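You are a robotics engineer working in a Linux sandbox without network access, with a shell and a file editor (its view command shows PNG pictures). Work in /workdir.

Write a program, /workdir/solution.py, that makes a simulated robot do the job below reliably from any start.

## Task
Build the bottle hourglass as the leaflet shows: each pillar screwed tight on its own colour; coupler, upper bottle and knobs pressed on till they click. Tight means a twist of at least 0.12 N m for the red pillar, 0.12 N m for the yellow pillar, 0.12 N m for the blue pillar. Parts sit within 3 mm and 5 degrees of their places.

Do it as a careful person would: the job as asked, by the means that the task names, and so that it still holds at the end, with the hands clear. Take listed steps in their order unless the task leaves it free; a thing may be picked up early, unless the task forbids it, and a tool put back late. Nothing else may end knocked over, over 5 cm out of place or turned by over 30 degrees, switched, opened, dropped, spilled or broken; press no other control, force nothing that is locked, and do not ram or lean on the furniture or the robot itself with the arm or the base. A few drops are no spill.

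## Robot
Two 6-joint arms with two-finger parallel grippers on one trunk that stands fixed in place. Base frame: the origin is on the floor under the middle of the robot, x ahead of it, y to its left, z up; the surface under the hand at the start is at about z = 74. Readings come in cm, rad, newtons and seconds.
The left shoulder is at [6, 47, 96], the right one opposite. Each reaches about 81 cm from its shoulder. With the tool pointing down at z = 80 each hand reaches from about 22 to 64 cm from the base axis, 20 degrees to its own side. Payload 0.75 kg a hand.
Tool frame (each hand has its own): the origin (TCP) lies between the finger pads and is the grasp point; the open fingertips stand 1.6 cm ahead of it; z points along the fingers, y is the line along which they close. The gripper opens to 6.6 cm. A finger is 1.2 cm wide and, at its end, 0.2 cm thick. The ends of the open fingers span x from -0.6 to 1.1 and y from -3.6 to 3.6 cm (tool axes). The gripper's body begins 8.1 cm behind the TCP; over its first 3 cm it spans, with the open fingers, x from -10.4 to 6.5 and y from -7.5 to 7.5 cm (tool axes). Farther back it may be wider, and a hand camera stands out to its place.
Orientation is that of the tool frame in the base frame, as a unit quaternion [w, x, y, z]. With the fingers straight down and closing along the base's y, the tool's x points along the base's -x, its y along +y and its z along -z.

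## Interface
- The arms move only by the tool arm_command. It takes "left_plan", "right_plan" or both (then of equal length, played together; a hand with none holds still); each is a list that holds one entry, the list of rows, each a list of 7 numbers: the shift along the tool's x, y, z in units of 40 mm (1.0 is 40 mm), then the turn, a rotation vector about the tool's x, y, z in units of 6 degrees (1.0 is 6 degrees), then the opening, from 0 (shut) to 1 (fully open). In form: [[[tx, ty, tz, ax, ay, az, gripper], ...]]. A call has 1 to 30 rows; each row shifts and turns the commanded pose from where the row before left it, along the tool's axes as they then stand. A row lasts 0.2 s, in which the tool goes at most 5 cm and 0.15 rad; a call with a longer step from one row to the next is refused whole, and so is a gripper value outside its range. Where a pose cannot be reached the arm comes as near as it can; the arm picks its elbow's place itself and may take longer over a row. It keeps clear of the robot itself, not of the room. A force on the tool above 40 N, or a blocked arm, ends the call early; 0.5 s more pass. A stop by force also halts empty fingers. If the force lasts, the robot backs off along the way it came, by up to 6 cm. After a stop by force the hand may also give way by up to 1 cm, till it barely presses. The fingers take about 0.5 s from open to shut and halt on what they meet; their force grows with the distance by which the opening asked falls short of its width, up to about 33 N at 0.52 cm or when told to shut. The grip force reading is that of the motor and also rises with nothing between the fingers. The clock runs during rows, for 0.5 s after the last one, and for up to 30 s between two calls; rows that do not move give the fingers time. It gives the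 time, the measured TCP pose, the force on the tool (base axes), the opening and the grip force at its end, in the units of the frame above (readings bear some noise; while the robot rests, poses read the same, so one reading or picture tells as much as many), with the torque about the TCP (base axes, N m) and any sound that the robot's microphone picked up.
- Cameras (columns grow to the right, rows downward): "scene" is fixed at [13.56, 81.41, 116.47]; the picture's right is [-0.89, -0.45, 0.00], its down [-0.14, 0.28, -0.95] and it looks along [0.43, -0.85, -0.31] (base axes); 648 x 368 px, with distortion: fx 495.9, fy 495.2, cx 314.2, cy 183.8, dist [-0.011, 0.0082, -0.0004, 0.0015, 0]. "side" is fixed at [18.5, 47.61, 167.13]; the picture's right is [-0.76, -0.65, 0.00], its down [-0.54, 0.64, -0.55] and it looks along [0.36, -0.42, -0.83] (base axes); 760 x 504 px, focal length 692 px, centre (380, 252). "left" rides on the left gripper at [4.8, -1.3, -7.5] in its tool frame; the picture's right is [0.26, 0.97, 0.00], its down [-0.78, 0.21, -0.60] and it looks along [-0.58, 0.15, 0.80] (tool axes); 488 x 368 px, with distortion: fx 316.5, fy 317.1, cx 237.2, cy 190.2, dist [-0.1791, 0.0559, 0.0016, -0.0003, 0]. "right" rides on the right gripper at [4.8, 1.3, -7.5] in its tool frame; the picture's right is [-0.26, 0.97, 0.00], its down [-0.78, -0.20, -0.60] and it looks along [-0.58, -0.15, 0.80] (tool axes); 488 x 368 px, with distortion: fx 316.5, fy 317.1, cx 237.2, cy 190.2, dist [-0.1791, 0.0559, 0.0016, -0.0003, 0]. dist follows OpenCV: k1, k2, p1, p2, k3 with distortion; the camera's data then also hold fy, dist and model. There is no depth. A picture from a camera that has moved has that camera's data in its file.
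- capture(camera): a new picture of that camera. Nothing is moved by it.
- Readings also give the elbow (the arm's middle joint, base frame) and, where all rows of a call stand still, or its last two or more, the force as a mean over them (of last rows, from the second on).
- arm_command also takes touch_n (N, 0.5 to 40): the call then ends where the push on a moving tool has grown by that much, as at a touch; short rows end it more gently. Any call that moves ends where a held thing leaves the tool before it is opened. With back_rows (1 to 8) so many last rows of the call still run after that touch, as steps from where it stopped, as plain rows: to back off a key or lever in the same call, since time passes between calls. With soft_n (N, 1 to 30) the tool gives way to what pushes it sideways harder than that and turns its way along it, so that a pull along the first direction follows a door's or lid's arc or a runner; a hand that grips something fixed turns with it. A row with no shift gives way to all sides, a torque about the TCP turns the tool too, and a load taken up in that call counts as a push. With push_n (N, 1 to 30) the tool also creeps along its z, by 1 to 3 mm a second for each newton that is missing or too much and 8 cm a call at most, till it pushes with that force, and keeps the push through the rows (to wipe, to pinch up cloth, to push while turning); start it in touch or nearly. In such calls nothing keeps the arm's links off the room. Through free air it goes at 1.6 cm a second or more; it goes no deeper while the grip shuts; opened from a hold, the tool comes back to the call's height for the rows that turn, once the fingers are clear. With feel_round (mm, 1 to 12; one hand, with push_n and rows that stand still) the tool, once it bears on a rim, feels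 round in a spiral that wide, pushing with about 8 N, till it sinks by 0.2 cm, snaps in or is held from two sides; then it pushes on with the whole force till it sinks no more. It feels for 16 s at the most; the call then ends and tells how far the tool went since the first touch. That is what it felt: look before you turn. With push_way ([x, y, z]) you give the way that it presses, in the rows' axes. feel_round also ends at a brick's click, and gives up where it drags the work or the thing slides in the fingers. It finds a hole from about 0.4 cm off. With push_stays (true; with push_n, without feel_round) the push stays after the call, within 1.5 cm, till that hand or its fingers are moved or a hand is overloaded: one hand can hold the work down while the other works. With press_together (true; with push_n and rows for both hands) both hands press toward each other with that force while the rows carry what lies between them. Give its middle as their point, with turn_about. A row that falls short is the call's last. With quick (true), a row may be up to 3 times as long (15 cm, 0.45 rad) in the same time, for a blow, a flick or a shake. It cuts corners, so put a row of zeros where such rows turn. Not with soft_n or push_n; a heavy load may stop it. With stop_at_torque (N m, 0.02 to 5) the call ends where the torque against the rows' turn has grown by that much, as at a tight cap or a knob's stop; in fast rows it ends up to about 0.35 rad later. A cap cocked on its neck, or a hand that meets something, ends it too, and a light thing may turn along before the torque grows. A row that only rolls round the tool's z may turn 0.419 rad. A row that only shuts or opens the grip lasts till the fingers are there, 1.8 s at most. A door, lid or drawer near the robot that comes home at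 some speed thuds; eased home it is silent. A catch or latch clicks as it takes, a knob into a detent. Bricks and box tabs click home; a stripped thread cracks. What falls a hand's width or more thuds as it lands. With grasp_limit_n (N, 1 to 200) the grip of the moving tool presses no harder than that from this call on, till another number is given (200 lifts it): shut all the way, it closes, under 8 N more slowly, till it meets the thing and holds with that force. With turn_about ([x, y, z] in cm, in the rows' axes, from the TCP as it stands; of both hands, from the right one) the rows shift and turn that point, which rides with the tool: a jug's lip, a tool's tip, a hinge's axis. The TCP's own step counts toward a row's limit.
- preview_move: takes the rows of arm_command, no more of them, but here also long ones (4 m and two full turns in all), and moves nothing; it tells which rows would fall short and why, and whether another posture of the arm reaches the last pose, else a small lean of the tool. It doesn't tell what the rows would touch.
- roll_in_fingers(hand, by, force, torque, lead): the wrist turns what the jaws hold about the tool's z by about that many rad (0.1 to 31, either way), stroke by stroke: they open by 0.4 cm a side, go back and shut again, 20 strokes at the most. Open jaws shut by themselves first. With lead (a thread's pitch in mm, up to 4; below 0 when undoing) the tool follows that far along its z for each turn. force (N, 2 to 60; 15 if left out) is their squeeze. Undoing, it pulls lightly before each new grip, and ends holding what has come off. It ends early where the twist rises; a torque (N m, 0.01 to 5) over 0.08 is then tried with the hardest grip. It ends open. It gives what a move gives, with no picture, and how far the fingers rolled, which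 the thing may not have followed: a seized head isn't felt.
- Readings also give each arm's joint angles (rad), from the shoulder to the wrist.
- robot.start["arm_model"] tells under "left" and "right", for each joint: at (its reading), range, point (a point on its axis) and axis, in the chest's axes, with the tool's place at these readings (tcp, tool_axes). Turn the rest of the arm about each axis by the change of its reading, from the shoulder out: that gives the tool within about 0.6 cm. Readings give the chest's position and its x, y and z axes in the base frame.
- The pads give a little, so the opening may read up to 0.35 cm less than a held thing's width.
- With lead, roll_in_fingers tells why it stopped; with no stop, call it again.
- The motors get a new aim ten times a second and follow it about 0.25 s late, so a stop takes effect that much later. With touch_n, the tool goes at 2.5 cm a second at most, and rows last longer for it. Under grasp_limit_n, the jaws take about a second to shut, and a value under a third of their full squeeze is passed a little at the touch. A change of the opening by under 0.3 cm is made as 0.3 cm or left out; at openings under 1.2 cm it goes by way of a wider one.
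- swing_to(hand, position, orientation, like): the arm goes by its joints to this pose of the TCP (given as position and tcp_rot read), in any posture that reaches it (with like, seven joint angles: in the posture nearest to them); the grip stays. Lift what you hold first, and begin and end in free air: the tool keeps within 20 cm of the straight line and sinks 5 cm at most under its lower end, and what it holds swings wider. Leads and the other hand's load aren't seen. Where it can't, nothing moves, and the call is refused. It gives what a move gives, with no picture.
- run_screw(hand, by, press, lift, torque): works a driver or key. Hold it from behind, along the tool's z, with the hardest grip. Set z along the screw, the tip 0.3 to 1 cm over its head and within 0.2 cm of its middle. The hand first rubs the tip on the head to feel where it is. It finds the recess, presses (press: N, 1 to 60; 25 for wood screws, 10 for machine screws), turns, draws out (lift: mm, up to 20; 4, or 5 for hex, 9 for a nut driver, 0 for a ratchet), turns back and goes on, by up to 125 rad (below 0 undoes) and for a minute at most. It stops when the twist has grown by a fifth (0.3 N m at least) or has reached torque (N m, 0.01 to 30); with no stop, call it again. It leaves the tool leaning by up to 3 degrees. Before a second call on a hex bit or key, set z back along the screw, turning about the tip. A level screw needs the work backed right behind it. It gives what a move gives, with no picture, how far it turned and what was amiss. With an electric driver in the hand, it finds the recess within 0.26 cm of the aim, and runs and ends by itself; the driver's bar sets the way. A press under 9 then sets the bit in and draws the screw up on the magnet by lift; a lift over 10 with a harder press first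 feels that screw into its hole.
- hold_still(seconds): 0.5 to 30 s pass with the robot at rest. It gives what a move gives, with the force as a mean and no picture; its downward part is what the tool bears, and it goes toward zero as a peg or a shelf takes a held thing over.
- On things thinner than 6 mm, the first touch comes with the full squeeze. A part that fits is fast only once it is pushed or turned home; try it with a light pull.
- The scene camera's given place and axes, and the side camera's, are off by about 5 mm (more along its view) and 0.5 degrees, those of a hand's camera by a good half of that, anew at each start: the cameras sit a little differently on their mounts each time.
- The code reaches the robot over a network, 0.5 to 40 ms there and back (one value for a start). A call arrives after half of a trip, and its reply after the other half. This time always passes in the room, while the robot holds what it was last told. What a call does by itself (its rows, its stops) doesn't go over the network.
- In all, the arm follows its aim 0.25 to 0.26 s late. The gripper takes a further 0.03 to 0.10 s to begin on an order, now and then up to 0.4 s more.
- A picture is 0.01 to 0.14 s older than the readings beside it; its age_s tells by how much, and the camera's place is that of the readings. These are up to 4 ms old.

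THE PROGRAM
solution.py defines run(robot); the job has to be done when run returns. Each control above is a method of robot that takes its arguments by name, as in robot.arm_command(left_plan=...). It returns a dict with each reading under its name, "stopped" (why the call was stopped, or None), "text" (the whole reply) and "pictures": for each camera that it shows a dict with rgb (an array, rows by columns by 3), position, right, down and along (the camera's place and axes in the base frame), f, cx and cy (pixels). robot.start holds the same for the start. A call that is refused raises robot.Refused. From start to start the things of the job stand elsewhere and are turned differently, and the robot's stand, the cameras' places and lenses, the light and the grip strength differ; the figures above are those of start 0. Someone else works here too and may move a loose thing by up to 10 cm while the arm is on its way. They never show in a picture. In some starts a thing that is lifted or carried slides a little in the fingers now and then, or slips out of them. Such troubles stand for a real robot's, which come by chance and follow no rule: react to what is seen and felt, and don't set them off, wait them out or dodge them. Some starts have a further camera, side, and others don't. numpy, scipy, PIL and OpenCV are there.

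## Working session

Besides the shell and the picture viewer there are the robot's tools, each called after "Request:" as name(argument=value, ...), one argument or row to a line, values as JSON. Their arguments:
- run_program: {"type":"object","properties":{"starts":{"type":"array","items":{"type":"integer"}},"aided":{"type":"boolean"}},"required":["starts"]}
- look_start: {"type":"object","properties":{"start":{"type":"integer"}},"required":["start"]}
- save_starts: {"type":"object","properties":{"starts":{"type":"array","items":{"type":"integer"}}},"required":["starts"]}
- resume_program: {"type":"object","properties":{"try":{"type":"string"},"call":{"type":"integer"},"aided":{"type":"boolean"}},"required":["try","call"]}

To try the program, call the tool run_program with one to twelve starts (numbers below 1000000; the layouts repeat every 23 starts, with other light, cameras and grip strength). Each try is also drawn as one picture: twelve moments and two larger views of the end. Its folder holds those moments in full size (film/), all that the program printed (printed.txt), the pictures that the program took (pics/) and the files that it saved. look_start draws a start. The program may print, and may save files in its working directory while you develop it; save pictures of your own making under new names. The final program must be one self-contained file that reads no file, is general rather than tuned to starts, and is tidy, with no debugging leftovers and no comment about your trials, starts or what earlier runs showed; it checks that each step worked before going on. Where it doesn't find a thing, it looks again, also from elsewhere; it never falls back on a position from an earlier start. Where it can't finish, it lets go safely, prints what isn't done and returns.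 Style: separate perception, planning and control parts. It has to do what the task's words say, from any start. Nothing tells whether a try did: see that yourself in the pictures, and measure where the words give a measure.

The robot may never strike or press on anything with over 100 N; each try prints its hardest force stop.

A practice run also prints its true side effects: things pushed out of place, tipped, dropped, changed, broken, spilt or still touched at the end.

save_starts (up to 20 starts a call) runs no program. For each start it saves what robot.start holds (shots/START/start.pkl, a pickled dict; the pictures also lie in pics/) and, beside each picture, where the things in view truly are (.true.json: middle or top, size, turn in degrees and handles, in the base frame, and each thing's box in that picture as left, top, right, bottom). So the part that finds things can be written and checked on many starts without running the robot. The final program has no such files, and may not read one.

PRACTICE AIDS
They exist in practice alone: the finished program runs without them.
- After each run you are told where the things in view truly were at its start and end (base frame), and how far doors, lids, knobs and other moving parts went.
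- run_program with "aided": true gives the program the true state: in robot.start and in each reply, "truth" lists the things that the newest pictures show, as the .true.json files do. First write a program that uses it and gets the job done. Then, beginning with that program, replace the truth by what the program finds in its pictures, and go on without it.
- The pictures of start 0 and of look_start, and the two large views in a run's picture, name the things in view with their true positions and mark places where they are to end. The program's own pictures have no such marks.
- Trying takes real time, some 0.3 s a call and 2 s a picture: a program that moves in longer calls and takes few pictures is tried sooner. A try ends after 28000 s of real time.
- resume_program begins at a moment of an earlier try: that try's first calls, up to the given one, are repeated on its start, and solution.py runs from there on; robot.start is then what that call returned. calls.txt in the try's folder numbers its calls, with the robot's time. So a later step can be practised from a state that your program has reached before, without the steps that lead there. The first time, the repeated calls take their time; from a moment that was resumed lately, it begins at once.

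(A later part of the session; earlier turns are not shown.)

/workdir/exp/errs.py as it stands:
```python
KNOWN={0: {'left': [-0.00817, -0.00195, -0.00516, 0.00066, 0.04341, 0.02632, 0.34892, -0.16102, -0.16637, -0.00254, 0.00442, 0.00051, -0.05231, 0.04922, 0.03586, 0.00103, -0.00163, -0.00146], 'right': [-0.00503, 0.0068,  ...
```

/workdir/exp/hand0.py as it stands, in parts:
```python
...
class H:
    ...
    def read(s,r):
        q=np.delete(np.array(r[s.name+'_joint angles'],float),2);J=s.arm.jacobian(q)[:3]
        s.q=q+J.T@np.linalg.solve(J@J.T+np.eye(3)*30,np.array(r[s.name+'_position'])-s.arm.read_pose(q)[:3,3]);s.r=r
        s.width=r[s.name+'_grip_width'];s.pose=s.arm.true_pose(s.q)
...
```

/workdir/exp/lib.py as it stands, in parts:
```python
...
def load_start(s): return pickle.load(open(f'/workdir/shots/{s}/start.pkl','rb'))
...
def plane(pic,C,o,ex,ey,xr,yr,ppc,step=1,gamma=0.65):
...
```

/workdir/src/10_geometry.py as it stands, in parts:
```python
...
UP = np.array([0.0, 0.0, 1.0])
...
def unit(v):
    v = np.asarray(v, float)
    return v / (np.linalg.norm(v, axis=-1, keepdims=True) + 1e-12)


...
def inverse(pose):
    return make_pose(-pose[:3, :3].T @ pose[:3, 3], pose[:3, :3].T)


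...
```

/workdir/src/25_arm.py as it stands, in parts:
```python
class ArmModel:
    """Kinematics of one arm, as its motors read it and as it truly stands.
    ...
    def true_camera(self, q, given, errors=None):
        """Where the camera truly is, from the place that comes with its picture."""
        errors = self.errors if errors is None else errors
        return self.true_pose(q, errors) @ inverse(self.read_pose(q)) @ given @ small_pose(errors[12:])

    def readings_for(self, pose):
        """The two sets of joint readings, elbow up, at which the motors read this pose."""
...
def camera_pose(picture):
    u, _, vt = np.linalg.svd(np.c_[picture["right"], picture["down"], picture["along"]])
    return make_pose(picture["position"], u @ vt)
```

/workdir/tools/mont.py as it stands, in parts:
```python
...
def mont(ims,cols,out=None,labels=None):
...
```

View /workdir/start0/pics/000_side.png

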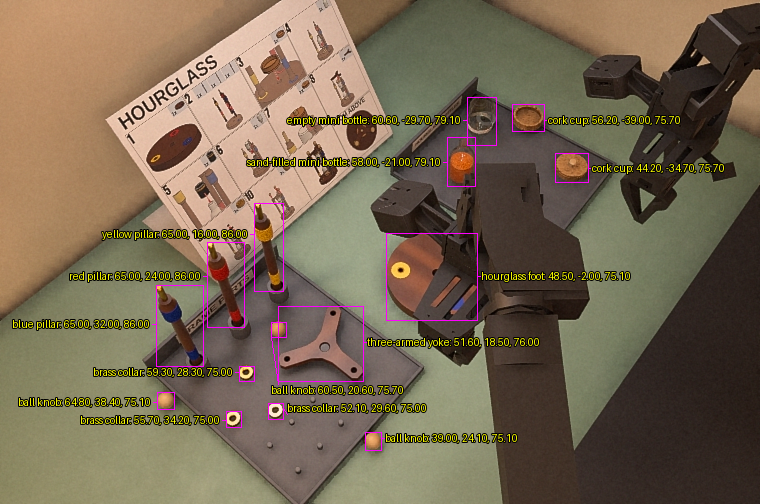

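```bash
cd /workdir; cat tools/show.py tools/mont.py; ls runs runs/004_start0/pics | head -80; cat shots/0/pics/*side*.true.json | head -c 3500
```

```text
import sys,pickle,cv2,numpy as np
sys.path.insert(0,'/workdir/tools');from mont import mont
LOG=pickle.load(open(f'/workdir/runs/{sys.argv[1]}/log.pkl','rb'))
P=[e for e in LOG if e['kind']=='pic']
idx=[int(a) for a in sys.argv[4:]] or range(len(P));s=float(sys.argv[3])
ims=[]
for i in idx:
    e=P[i];im=e['pic']['rgb'][...,::-1]
    if e['pic']['down'][2]>0: im=im[::-1,::-1]
    ims.append(cv2.resize(np.ascontiguousarray(im),None,fx=s,fy=s,interpolation=cv2.INTER_AREA if s<1 else cv2.INTER_CUBIC))
mont(ims,int(sys.argv[2]),'/workdir/v/a.png',[f"{i} {P[i]['h']} {P[i].get('tag','')}" for i in idx])
import sys,cv2,numpy as np
def mont(ims,cols,out=None,labels=None):
    h=max(i.shape[0] for i in ims); w=max(i.shape[1] for i in ims)
    rows=(len(ims)+cols-1)//cols
    M=np.zeros((rows*h,cols*w,3),np.uint8)
    for k,i in enumerate(ims):
        r,c=divmod(k,cols); M[r*h:r*h+i.shape[0],c*w:c*w+i.shape[1]]=i
        if labels: cv2.putText(M,str(labels[k]),(c*w+3,r*h+14),0,0.5,(0,255,255),1)
    if out: cv2.imwrite(out,M)
    return M
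if __name__=='__main__':
    out,cols,s=sys.argv[1],int(sys.argv[2]),float(sys.argv[3]); fs=sys.argv[4:]
    mont([cv2.resize(cv2.imread(f),None,fx=s,fy=s,interpolation=cv2.INTER_AREA if s<1 else cv2.INTER_CUBIC) for f in fs],cols,out,[f.split('/')[-1][:-4] if 'shots' not in f else f.split('/')[1] for f in fs])
runs:
003_start0
004_start0
005_start0
005_start1
005_start23
006_start0
007_start0
008_start0
009_start0
010_start0
011_start0
012_start0
013_start0
014_start0
015_start0

runs/004_start0/pics:
000_left.json
000_left.png
000_right.json
000_right.png
000_scene.json
000_scene.png
000_side.json
000_side.png
003_right.json
003_right.png
005_right.json
005_right.png
008_right.json
008_right.png
010_right.json
010_right.png
012_right.json
012_right.png
014_right.json
014_right.png
017_right.json
017_right.png
019_right.json
019_right.png
021_right.json
021_right.png
025_left.json
025_left.png
027_left.json
027_left.png
029_left.json
029_left.png
032_left.json
032_left.png
034_left.json
034_left.png
036_left.json
036_left.png
037_scene.json
037_scene.png
{"time_s": 0.0, "things": [{"name": "hourglass foot", "centre": [48.5, -2.0, 75.1], "size": [15.4, 15.6, 2.2], "yaw": -175.0, "tilt": 0, "foot_top_z": [74.0, 76.2], "box": [386, 233, 477, 320]}, {"name": "brass collar", "centre": [55.7, 34.2, 75.0], "size": [2.0, 2.0, 0.8], "yaw": -33.0, "tilt": 0, "foot_top_z": [74.6, 75.4], "box": [226, 411, 241, 427]}, {"name": "brass collar", "centre": [52.1, 29.6, 75.0], "size": [2.0, 2.0, 0.8], "yaw": 156.0, "tilt": 0, "foot_top_z": [74.6, 75.4], "box": [268, 403, 283, 419]}, {"name": "brass collar", "centre": [59.3, 28.3, 75.0], "size": [2.0, 2.0, 0.8], "yaw": 40.0, "tilt": 0, "foot_top_z": [74.6, 75.4], "box": [239, 366, 254, 381]}, {"name": "three-armed yoke", "centre": [51.6,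 18.5, 76.0], "size": [12.4, 10.9, 1.0], "yaw": 90.0, "tilt": 0, "foot_top_z": [75.5, 76.5], "box": [278, 306, 363, 381]}, {"name": "cork cup", "centre": [56.2, -39.0, 75.7], "size": [5.4, 5.4, 2.3], "yaw": 158.0, "tilt": 0, "foot_top_z": [74.6, 76.9], "box": [512, 104, 544, 131]}, {"name": "cork cup", "centre": [44.2, -34.7, 75.7], "size": [5.4, 5.4, 2.3], "yaw": -88.0, "tilt": 180, "foot_top_z": [74.6, 76.9], "box": [555, 153, 588, 182]}, {"name": "sand-filled mini bottle", "centre": [58.0, -21.0, 79.1], "size": [4.4, 4.4, 9.0], "yaw": -74.0, "tilt": 0, "foot_top_z": [74.6, 83.6], "box": [447, 137, 475, 186]}, {"name": "red pillar", "centre": [65.0, 24.0, 86.0], "size": [2.2, 2.2, 22.7], "yaw": -90.0, "tilt": 0, "foot_top_z": [74.7, 97.4], "box": [207, 242, 244, 327]}, {"name": "ball knob", "centre": [60.5, 20.6, 75.7], "size": [2.2, 2.1, 2.3], "yaw": -84.0, "tilt": 0, "foot_top_z": [74.6, 76.9], "box": [271, 322, 286, 337]}, {"name": "yellow pillar", "centre": [65.0, 16.0, 86.0], "size": [2.2, 2.2, 22.7], "yaw": -90.0, "tilt": 0, "foot_top_z": [74.7, 97.4], "box": [254, 203, 283, 291]}, {"name": "ball knob", "centre": [39.0, 24.1, 75.1], "size": [2.2, 2.1, 2.3], "yaw": 58.0, "tilt": 0, "foot_top_z": [74.0, 76.3], "box": [365, 432, 381, 450]}, {"name": "blue pillar", "centre": [65.0, 32.0, 86.0], "size": [2.2, 2.2, 22.7], "yaw": -90.0, "tilt": 0, "foot_top_z": [74.7, 97.4], "box": [156, 285, 203, 366]}, {"name": "ball knob", "centre": [64.8, 38.4, 75.1], "size": [2.2, 2.1, 2.3], "yaw": -118.0, "tilt": 0, "foot_top_z": [74.0, 76.3], "box": [157, 392, 174, 409]}, {"name": "neck coupler", "centre": [64.7, -35.6, 76.1], "size": [2.8, 2.8, 3.0], "yaw": -172.0, "tilt": 0, "foot_top_z": [74.6, 77.6]}, {"name": "empty mini bottle", "centre": [60.6, -29.7, 79.1], "size": [4.4,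 4.4, 9.0], "yaw": -83.0, "tilt": 0, "foot_top_z": [74.6, 83.6], "box": [467, 97, 496, 145]}]}
```

```bash
cd /workdir; python - <<'E'
import cv2,sys
sys.path.insert(0,'tools');from mont import mont
fs=['010_right','012_right','014_right','017_right','019_right','021_right','025_left','027_left','029_left','032_left','034_left','036_left']
mont([cv2.imread(f'runs/004_start0/pics/{f}.png')[::-1,::-1].copy() for f in fs],4,'v/a.png',fs)
fs=['003_right','005_right','008_right']
mont([cv2.resize(cv2.imread(f'runs/004_start0/pics/{f}.png')[::-1,::-1].copy(),None,fx=1.35,fy=1.35,interpolation=cv2.INTER_CUBIC) for f in fs],3,'v/b.png',fs)
E
```

```text
(no output)
```

View /workdir/v/a.png

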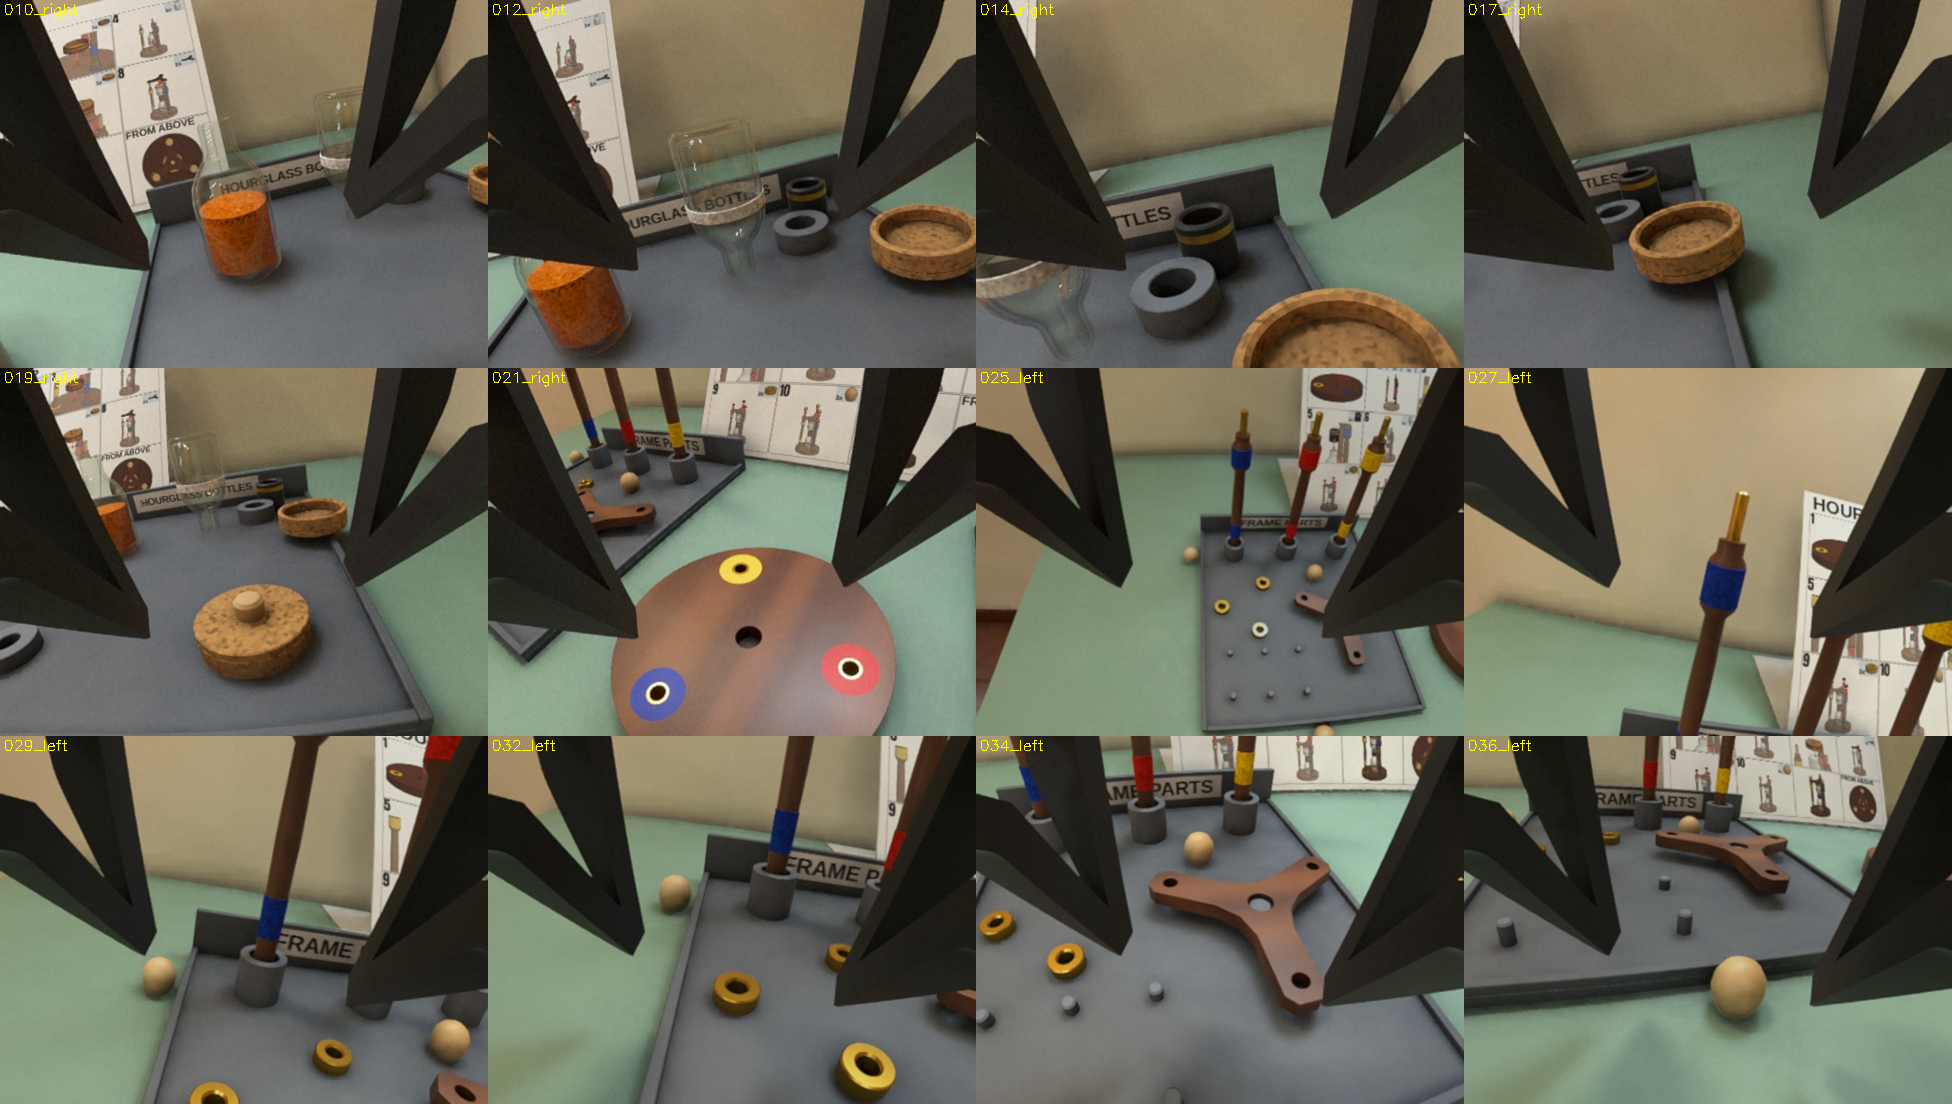

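View /workdir/v/b.png

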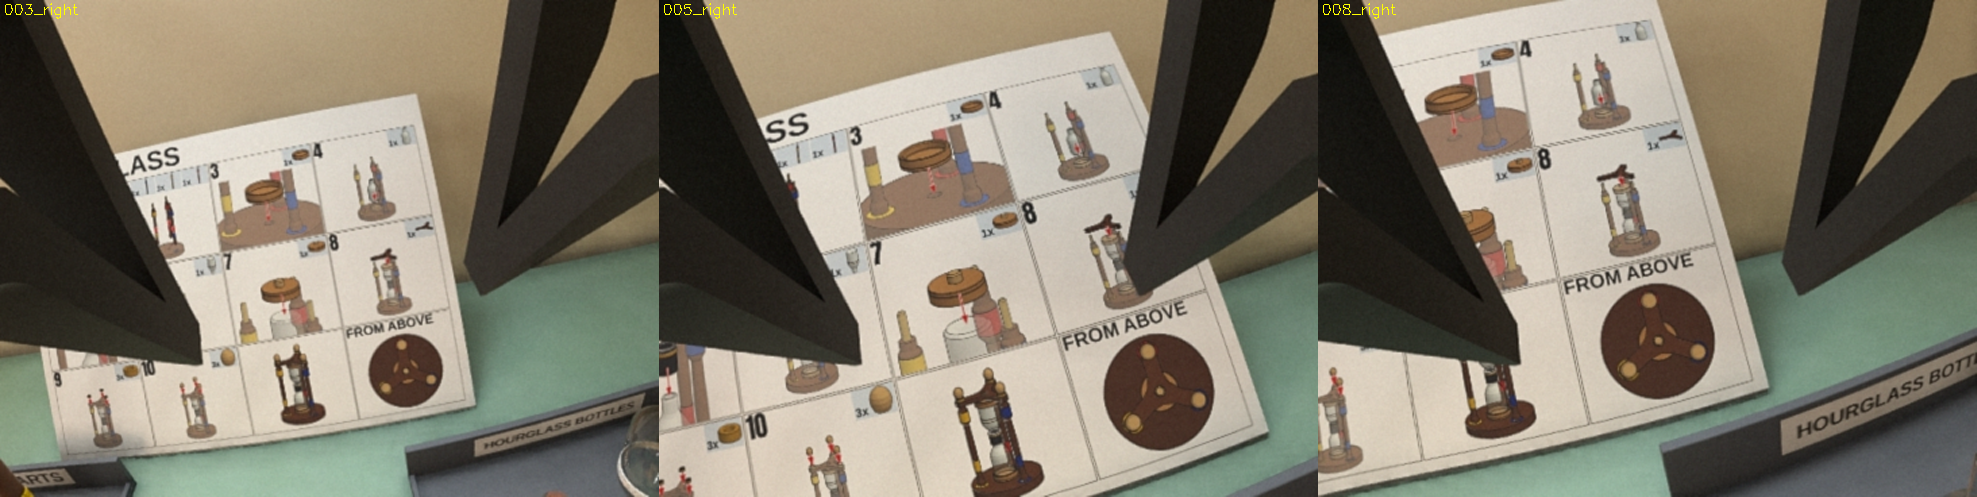

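```bash
cd /workdir; cat exp/grid.py; cat exp/cal3.py | head -60; cat runs/004_start0/pics/025_left.json | head -c 900
```

```text
__name__='x'
exec(open('exp/cal2.py').read().split('for s in [0,1,23]')[0].replace("    return o\n","    return r.x\n"))
names=['off','cam','base'];X=run(0,names,False)
def calib(h,q):
    v=dict(zip(names,X[3:].reshape(2,3,6)[int(h=='left')]));S=T4(np.eye(3),[6,47*SIDE[h],96])
    return S@dT(v['base'])@inv(S)@T4(*fk(h,q+v['off'])[::-1]),dT(v['cam'])
MOUNT=dict(left=T4(rv([-0.5438,-0.4191,1.2643]),[4.7937,-1.2784,-7.5358]),right=T4(rv([-0.4476,-0.5825,1.7595]),[4.8074,1.281,-7.4191]))
def truecam(h,pic,q):
    T,M=calib(h,q);return T@inv(T4(*fk(h,q)[::-1]))@camT(pic)@M
def plane(pic,C,o,ex,ey,xr,yr,ppc,step=1):
    xs=np.arange(xr[0],xr[1],1/ppc);ys=np.arange(yr[1],yr[0],-1/ppc);P=o+xs[None,:,None]*ex+ys[:,None,None]*ey
    Pc=ap(inv(C),P);uv=proj(pic,Pc).astype(np.float32);uv[(np.hypot(Pc[...,0],Pc[...,1])>1.3*Pc[...,2])]=-9
    im=cv2.remap(np.ascontiguousarray(pic['rgb'][...,::-1]),uv[...,0],uv[...,1],cv2.INTER_CUBIC);im=(255*(im/255.)**0.65).astype(np.uint8);ov=im.copy()
    for x in np.arange(np.ceil(xr[0]/step)*step,xr[1],step):
        u=int(round((x-xr[0])*ppc));cv2.line(ov,(u,0),(u,2000),(255,255,0),1);cv2.putText(im,'%g'%x,(u+2,12),0,0.4,(0,0,255),1)
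    for y in np.arange(np.ceil(yr[0]/step)*step,yr[1],step):
        u=int(round((yr[1]-y)*ppc));cv2.line(ov,(0,u),(2000,u),(255,255,0),1);cv2.putText(im,'%g'%y,(2,u-2),0,0.4,(0,0,255),1)
    return cv2.addWeighted(im,0.7,ov,0.3,0)
exec(open('exp/lib.py').read())
D,g=pickle.load(open('exp/cal.pkl','rb'));D=[e for e in D if e['n']>130]
out={}
for s in (0,1,23):
    st=load_start(s);A={h:ArmModel(h,st) for h in('left','right')};E=[e for e in D if e['s']==s]
    for e in E:
        h=e['h'];e['q']=np.delete(np.array(e['r'][h+'_joint angles']),2)
    e=E[5];h=e['h']
    print(A[h].read_pose(e['q'])[:3,3],e['r'][h+'_position'],e['r'][h+'_tcp_rot'],e['r'][h+'_joint angles'],e['pic']['position'],e['pic']['right'],A[h].upper,A[h].fore,A[h].hand,A[h].crank)
    def f(x,raw=False):
        F=make_pose(E[0]['foot']+[x[0],x[1],0],about_z(x[2]+np.radians(E[0]['yaw']+90)));o=[]
        for e in E:
            W=A[e['h']].true_camera(e['q'],camera_pose(e['pic']),x[3:].reshape(2,18)[int(e['h']=='right')])@e['T']
            o.append(difference(W,F)*[1,1,1,25,25,25])
        o=np.array(o)
        return o if raw else np.r_[o.ravel()/0.05,x[:2]/0.04,x[2]/0.006,x[3:]/np.tile(ArmModel.ERROR_SPREAD,2)]
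    r=least_squares(f,np.zeros(39),loss='soft_l1',f_scale=3);o=f(r.x,True);print(s,len(E),o.std(0),r.x[:3])
    out[s]=dict(left=r.x[3:21].round(5).tolist(),right=r.x[21:].round(5).tolist())
    for h in out[s]: v=np.array(out[s][h]);print(h,np.degrees(v[:6]),v[6:9],np.degrees(v[9:12]),v[12:15],np.degrees(v[15:]))
open('exp/errs.py','w').write('KNOWN='+repr(out)+'\n')
{"position": [33.67, 35.93, 111.02], "right": [0.0842, 0.9957, -0.0377], "down": [0.7088, -0.0332, 0.7047], "along": [0.7005, -0.086, -0.7085], "f": 316.5, "cx": 237.2, "cy": 190.2, "fy": 317.1, "dist": [-0.1791, 0.0559, 0.0016, -0.0003, 0], "model": "radial", "age_s": 0.104}
```

```bash
cd /workdir; cat exp/cal.py; cat exp/e4.py | head -30
```

```text
exec(open('exp/base.py').read())
from scipy.optimize import least_squares
from scipy.ndimage import map_coordinates
import sys; sys.path.insert(0,'tools'); from mont import mont
def T4(R,p): T=np.eye(4);T[:3,:3]=R;T[:3,3]=p;return T
def camT(pic):
    M=np.c_[pic['right'],pic['down'],pic['along']];u,_,vt=np.linalg.svd(M);return T4(u@vt,pic['position'])
def proj(pic,Pc):
    x=Pc[...,0]/Pc[...,2];y=Pc[...,1]/Pc[...,2];k1,k2,p1,p2,_=pic.get('dist',np.zeros(5));r=x*x+y*y;f=1+k1*r+k2*r*r
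    return np.stack([pic['f']*(x*f+2*p1*x*y+p2*(r+2*x*x))+pic['cx'],pic.get('fy',pic['f'])*(y*f+p1*(r+2*y*y)+2*p2*x*y)+pic['cy']],-1)
def ap(T,P): return P@T[:3,:3].T+T[:3,3]
def dT(x): return T4(rv(x[3:6]),x[:3])
inv=np.linalg.inv
def rings(pic):
    hsv=cv2.cvtColor(cv2.GaussianBlur(pic['rgb'],(0,0),1),cv2.COLOR_RGB2HSV).astype(int);H,S,V=hsv[...,0],hsv[...,1],hsv[...,2]
    out={}
    for n,m in dict(red=((H<5)|(H>170))&(S>100)&(V>110),yellow=(H>19)&(H<35)&(S>110)&(V>140),blue=(H>105)&(H<135)&(S>70)).items():
        cs,_=cv2.findContours(m.astype(np.uint8),cv2.RETR_EXTERNAL,cv2.CHAIN_APPROX_NONE);o=[]
        for c in cs:
            if len(c)<25: continue
            e=cv2.fitEllipse(c);a=cv2.contourArea(c)
            if abs(a/(np.pi*e[1][0]*e[1][1]/4+1e-9)-1)<0.04: o.append(np.array(e[0]))
        out[n]=o
    return out
G0=dict(R=5.6,ring=1.45,brass=0.55,hole=0.38,mid=0.7,rim=7.79)
def circles(g):
    cs=[(0,0,g['mid']),(0,0,g['rim'])]
    for k in range(3):
        a=k*2*np.pi/3
        cs+=[(g['R']*np.cos(a),g['R']*np.sin(a),g[n]) for n in('ring','hole')]
    return cs
def samples(g,n=(20,90,36,14,36,14,36,14)):
    P=[];Tn=[]
    for (x,y,r),m in zip(circles(g),n):
        a=np.arange(m)*2*np.pi/m;P.append(np.c_[x+r*np.cos(a),y+r*np.sin(a),0*a]);Tn.append(np.c_[-np.sin(a),np.cos(a),0*a])
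    return np.vstack(P),np.vstack(Tn)
def measure(pic,img,Tcb,P,Tn,w):
    uv=proj(pic,ap(Tcb,P));t=proj(pic,ap(Tcb,P+0.01*Tn))-uv;t/=np.linalg.norm(t,axis=1)[:,None];n=np.c_[t[:,1],-t[:,0]]
    o=np.arange(-w-1,w+1.01,0.5);pts=(uv[:,None]+o[None,:,None]*n[:,None]).astype(np.float32)
    pr=cv2.remap(img,pts[...,0],pts[...,1],cv2.INTER_CUBIC);g=np.linalg.norm(pr[:,2:]-pr[:,:-2],axis=2);o=o[1:-1]
    k=(g*np.exp(-(o/w)**2))[:,1:-1].argmax(1)+1;i=np.arange(len(k));a,b,c=g[i,k-1],g[i,k],g[i,k+1]
    off=o[k]+0.25*(a-c)/np.minimum(a-2*b+c,-1e-6)
    dark=(pr.max(2).min(1)<55)&(np.hypot(P[:,0],P[:,1])>7.5)
    ok=(b>=a)&(b>=c)&(b>5)&(uv[:,0]>5)&(uv[:,0]<482)&(uv[:,1]>5)&(uv[:,1]<362)&~dark
    return uv+off[:,None]*n,n,ok
def fitfoot(pic,Tcb,g):
    img=cv2.GaussianBlur(pic['rgb'].astype(np.float32),(0,0),0.7);P,Tn=samples(g)
    for w in (5,4,3,2,2):
        m,n,ok=measure(pic,img,Tcb,P,Tn,w)
        f=lambda x:((proj(pic,ap(Tcb@dT(x),P[ok]))-m[ok])*n[ok]).sum(1)
        s=least_squares(f,np.zeros(6),loss='cauchy',f_scale=w/5);Tcb=Tcb@dT(s.x)
    return Tcb,(m,n,ok),s.fun
def init(pic,foot,order):
    import itertools
    rs=rings(pic);Tc=camT(pic);best=None
    K=np.array([[pic['f'],0,pic['cx']],[0,pic['fy'],pic['cy']],[0,0,1]])
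    P=np.array([[5.6*np.cos(k*2*np.pi/3),5.6*np.sin(k*2*np.pi/3),0] for k in range(3)])
    for uv in itertools.product(*[rs[n] for n in order]):
        n,rr,tt=cv2.solveP3P(P,np.array(uv),K,pic['dist'],cv2.SOLVEPNP_AP3P)
        for r,t in zip(rr,tt):
            T=T4(rv(r.ravel()),t.ravel());W=Tc@T;e=np.linalg.norm(W[:3,3]-foot)+20*np.linalg.norm(W[:3,2]-[0,0,1])
            if e<9 and(best is None or e<best[0]): best=(e,T)
if __name__=='__main__':
    D=[];ims=[]
    for s in [0,1,23]:
        d=pickle.load(open(f'runs/005_start{s}/log.pkl','rb'));ft=[t for t in d['truth'] if 'foot' in t['name']][0];foot=np.array(ft['centre'])+[0,0,1.1]
        for e in d['log']:
            if e['pic'] is None: continue
            for order in (['red','yellow','blue'],):
                T=init(e['pic'],foot,order)
            if T is None: continue
            T,ms,res=fitfoot(e['pic'],T,G0);e.update(T=T,s=s,foot=foot,yaw=ft['yaw'],ms=ms);D.append(e)
    print(len(D)); g=dict(G0); keys=[k for k in g if k not in('brass','R')]
    for it in range(3):
        A=[]
        for e in D[::3]:
            m,n,ok=e['ms']
            def f(x):
                gg=dict(g);gg.update({k:g[k]+x[6+i] for i,k in enumerate(keys)});P,_=samples(gg)
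                return ((proj(e['pic'],ap(e['T']@dT(x),P[ok]))-m[ok])*n[ok]).sum(1)
            A.append(least_squares(f,np.zeros(6+len(keys)),loss='cauchy',f_scale=0.4).x[6:])
        for i,k in enumerate(keys): g[k]+=np.median(A,0)[i]
        print(g)
        for e in D: e['T'],e['ms'],res=fitfoot(e['pic'],e['T'],g);e['res']=np.median(abs(res));e['n']=(abs(res)<0.5).sum()
    print(np.percentile([e['res'] for e in D],[10,50,90]))
    for e in D[::9]:
        W=camT(e['pic'])@e['T'];print(e['s'],e['h'],W[:3,3]-e['foot'],np.degrees(Rot.from_matrix(W[:3,:3]@Rz(-np.radians(e['yaw']))).as_rotvec()),e['n'])
    pickle.dump((D,g),open('exp/cal.pkl','wb'))
START=0
def job(robot,L,R):
    # finger hull: left hand vertical, right camera looks level at it
    R.swing(R.lean([28,-40,105],60))
    p=np.array([34,2,92.]);az=heading(p-R.arm.shoulder)
    eye=p-level(az)*24+[0,0,6]
    L.swing(make_pose(p,leaning(az-np.pi/2,np.pi/2)));print(L.settle())
    R.swing(R.lookpose(eye,p+[0,0,6]));print(R.settle())
    for yaw in (-90,-135,-180):
        L.line(make_pose(p,leaning(az+yaw*DEG,np.pi/2)));print(L.settle())
        for w in (6.6,0):
            L.grip(w);R.snap('hull',L)
    R.swing(R.lean([28,-40,105],60))
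    # stiffness
    for p,pitch,daz in (([30,20,76.5],88,0),([30,20,76.5],45,0),([34,5,76.5],70,30)):
        T=L.lean(p,pitch,daz);L.swing(shifted(T,[0,0,6]));L.line(T);print(L.settle())
        for k in range(7):
            L.line(shifted(T,[0,0,-0.5*(k+1)]),kind='press')
            if L.r['stopped'] or L.r['left_wrist_force'][2]>26: break
        z=-0.5*(k+1)
        for d in ([1,0,0],[0,1,0],[-1,0,0],[0,-1,0]): L.line(shifted(T,np.array(d)*1.0+[0,0,z]),kind='press')
        L.line(shifted(T,[0,0,8]))
    L.swing(L.lean([28,40,105],60))
    # drag the foot
    R.grip(3)
    f=np.array([48.5,-2,76.2]);T=R.lean(f+[0,0,1.6],65)
    R.swing(shifted(T,[0,0,6]));R.line(shifted(T,[0,0,0.4]));print(R.settle());print(R.snap()['hourglass foot'])
    for dz,d in ((-0.8,[-2,0,0]),(-1.5,[-4,0,0]),(-2.2,[-6,0,0])):
        R.line(shifted(R.arm.true_pose(R.goal),[0,0,T[2,3]+dz-R.arm.true_pose(R.goal)[2,3]]),kind='drag')
        R.line(shifted(T,np.array(d)+[0,0,dz]),step=0.5,kind='drag');t=R.snap().get('hourglass foot');print(dz,R.pose[:3,3],R.r['right_wrist_force'],t and (t['centre'],t['yaw']))
```

```bash
cd /workdir; cat >> exp/lib.py <<'E'
exec(open('/workdir/exp/errs.py').read())
def arms(s):
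    st=load_start(s);A={h:ArmModel(h,st) for h in('left','right')}
    for h in A: A[h].errors=np.array(KNOWN[s][h])
    return A
def pic004(name,A):
    p=json.load(open(f'/workdir/runs/004_start0/pics/{name}.json'));p['rgb']=cv2.imread(f'/workdir/runs/004_start0/pics/{name}.png')[...,::-1].copy()
    a=A[name.split('_')[1]];C=camera_pose(p);q=min(a.readings_for(C@inverse(a.mount)),key=lambda q:abs(q[3])+0.3*abs(q[5]))
    return p,a.true_camera(q,C)
E
cat > exp/a13.py <<'E'
exec(open('/workdir/exp/lib.py').read())
A=arms(0);ex,ey=np.array([0,-1.,0]),np.array([1.,0,0])
p,C=pic004('025_left',A);a=plane(p,C,np.array([0,0,74.6]),ex,ey,(-42,-6),(36,74),20,2)
p,C=pic004('019_right',A);b=plane(p,C,np.array([0,0,74.6]),ex,ey,(10,46),(36,74),20,2)
mont([a,b],2,'v/a.png')
E
python exp/a13.py
```

```text
(no output)
```

View /workdir/v/a.png

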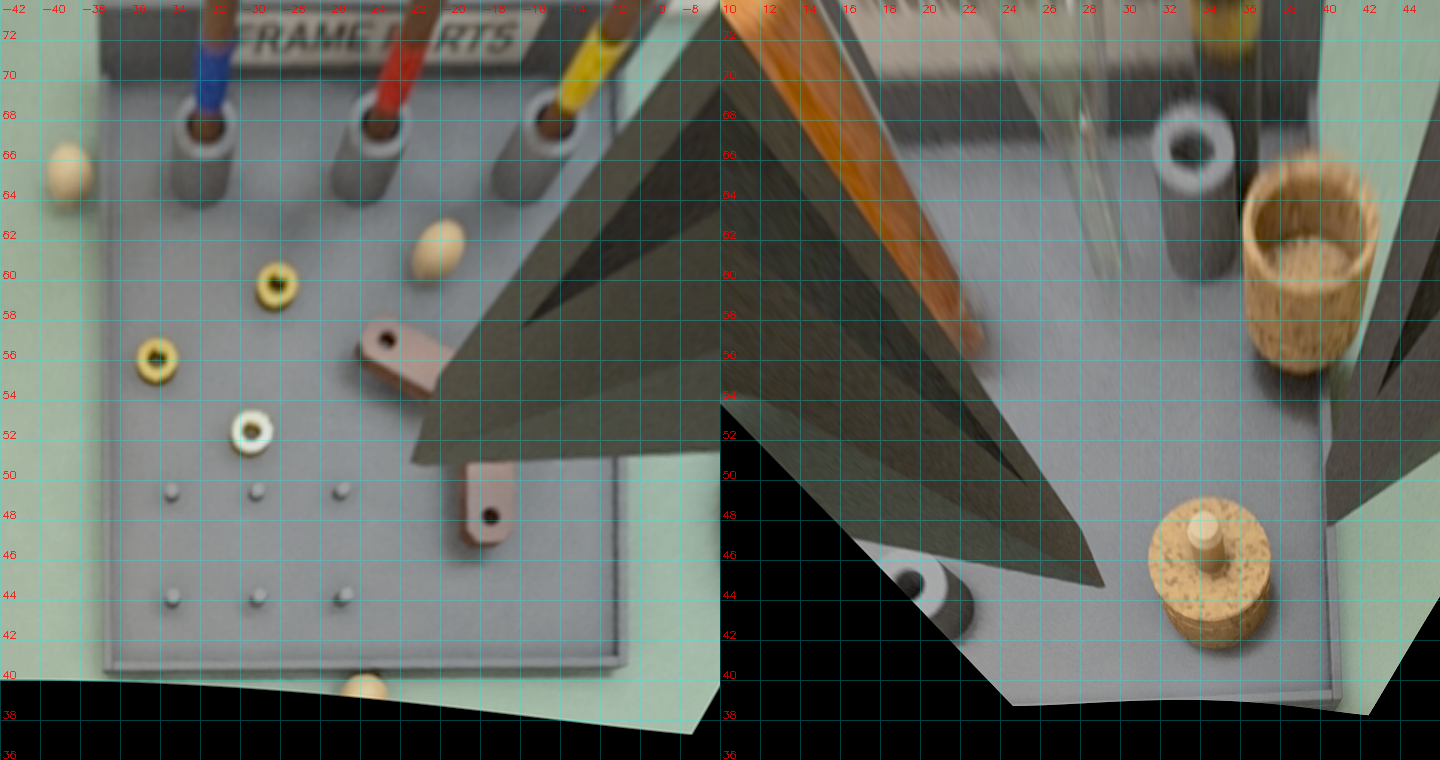

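```bash
cd /workdir
python - <<'E'
import json,glob,numpy as np
for s in range(23):
    T={}
    for f in glob.glob(f'shots/{s}/pics/*.true.json'):
        for t in json.load(open(f))['things']: T[(t['name'],tuple(t['centre']))]=t
    o=[]
    for (n,c),t in sorted(T.items()):
        if any(k in n for k in('cup','bottle','coupler')): o.append(f"{n.split()[0][:4]}({c[0]:.0f},{c[1]:.0f},{t['foot_top_z'][0]:.1f},t{t['tilt']})")
        if 'knob' in n and t['tilt']>0: o.append(f"knob({c[0]:.0f},{c[1]:.0f},{c[2]},t{t['tilt']},y{t['yaw']:.0f})")
    print(s,*o)
E
python - <<'E'
exec(open('/workdir/exp/lib.py').read())
A=arms(0);ex,ey=np.array([0,-1.,0]),np.array([1.,0,0])
p,C=pic004('034_left',A);a=plane(p,C,np.array([52.9,18.5,76.5]),ex,ey,(-8,8),(-8,6),45,1)
ims=[a]
for n,c,zr in(('027_left',[65,32,74.7],(13,24)),('029_left',[65,32,74.7],(0,11))):
    p,C=pic004(n,A);d=np.array(c)-C[:3,3];d[2]=0;e=np.cross(unit(d),UP);ims.append(plane(p,C,np.array(c),e,UP,(-3,3),zr,57,1))
h=630;cv2.imwrite('/workdir/v/a.png',np.hstack([cv2.resize(i,(i.shape[1],h)) for i in ims]))
E
```

```text
0 cork(44,-35,74.6,t180) cork(56,-39,74.6,t0) empt(61,-30,74.6,t0) neck(65,-36,74.6,t0) sand(58,-21,74.6,t0)
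1 cork(41,-34,74.6,t180) cork(49,-39,74.6,t0) empt(58,-38,74.6,t0) neck(46,-23,74.6,t0) sand(56,-29,74.6,t0)
2 cork(41,-39,74.6,t180) cork(45,-31,74.6,t0) empt(50,-41,74.6,t0) neck(53,-27,74.6,t0) sand(56,-34,74.6,t0)
3 knob(34,36,75.0,t99,y109) cork(40,-35,74.6,t180) cork(47,-19,74.6,t0) empt(43,-28,74.6,t0) neck(50,-27,74.6,t0) sand(60,-27,74.6,t0)
4 cork(42,-30,74.6,t0) cork(45,-40,74.6,t180) empt(60,-35,74.6,t0) neck(54,-32,74.6,t0) sand(65,-26,74.6,t0)
5 knob(34,28,75.1,t120,y90) cork(41,-31,74.6,t0) cork(45,-39,74.6,t180) empt(53,-37,74.6,t0) neck(53,-29,74.6,t0) sand(61,-26,74.6,t0)
6 cork(42,-30,74.6,t180) cork(62,-21,74.6,t0) empt(58,-36,74.6,t0) neck(49,-34,74.6,t0) sand(53,-22,74.6,t0)
7 cork(41,-26,74.6,t0) cork(43,-44,74.6,t180) empt(51,-43,74.6,t0) neck(51,-30,74.6,t0) sand(60,-36,74.6,t0)
8 knob(61,39,75.0,t81,y-150) knob(67,38,75.0,t99,y43) cork(44,-32,74.6,t0) cork(47,-40,74.6,t180) empt(57,-27,74.6,t0) neck(37,-44,73.4,t90) sand(54,-41,74.6,t0)
9 cork(47,-37,74.6,t180) cork(47,-28,74.6,t0) empt(60,-28,74.6,t0) neck(54,-37,74.6,t0) sand(62,-20,74.6,t0)
10 cork(43,-35,74.6,t180) cork(53,-22,74.6,t0) empt(56,-39,74.6,t0) neck(63,-18,74.6,t0) sand(61,-25,74.6,t0)
11 cork(41,-35,74.6,t180) cork(46,-17,74.6,t0) empt(61,-31,74.6,t0) neck(53,-31,74.6,t0) sand(58,-22,74.6,t0)
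12 cork(39,-18,74.6,t0) cork(43,-32,74.6,t180) empt(50,-17,74.6,t0) neck(40,-26,74.6,t0) sand(54,-34,74.6,t0)
13 cork(44,-40,74.6,t180) cork(46,-22,74.6,t0) empt(61,-32,74.6,t0) neck(52,-36,74.6,t0) sand(60,-23,74.6,t0)
14 knob(42,39,75.0,t99,y11) cork(42,-35,74.6,t180) cork(50,-38,74.6,t0) empt(49,-20,74.6,t0) neck(63,-28,74.6,t0) sand(57,-21,74.6,t0)
15 cork(47,-37,74.6,t180) cork(56,-21,74.6,t0) empt(61,-37,74.6,t0) neck(53,-40,74.6,t0) sand(65,-28,74.6,t0)
16 knob(63,43,75.1,t120,y138) cork(46,-34,74.6,t180) cork(56,-17,74.6,t0) empt(61,-30,74.6,t0) neck(36,-17,73.6,t90) sand(64,-20,74.6,t0)
17 knob(61,44,75.0,t81,y-149) cork(47,-32,74.6,t180) cork(50,-13,74.6,t0) empt(58,-30,74.6,t0) neck(66,-26,74.6,t0) sand(46,-24,74.6,t0)
18 cork(41,-38,74.6,t180) cork(51,-36,74.6,t0) empt(47,-27,74.6,t0) neck(62,-29,74.6,t0) sand(55,-24,74.6,t0)
19 cork(40,-26,73.7,t7) cork(46,-41,74.6,t180) empt(56,-40,74.6,t0) neck(55,-26,74.6,t0) sand(60,-30,74.6,t0)
20 cork(45,-38,74.6,t180) cork(48,-24,74.6,t0) empt(57,-34,74.6,t0) neck(65,-26,74.6,t0) sand(57,-24,74.6,t0)
21 cork(39,-14,72.8,t23) cork(45,-30,74.6,t180) empt(62,-32,74.6,t0) neck(55,-32,74.6,t0) sand(56,-17,74.6,t0)
22 cork(45,-37,74.6,t180) cork(52,-19,74.6,t0) empt(63,-34,74.6,t0) neck(50,-26,74.6,t0) sand(58,-28,74.6,t0)
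```

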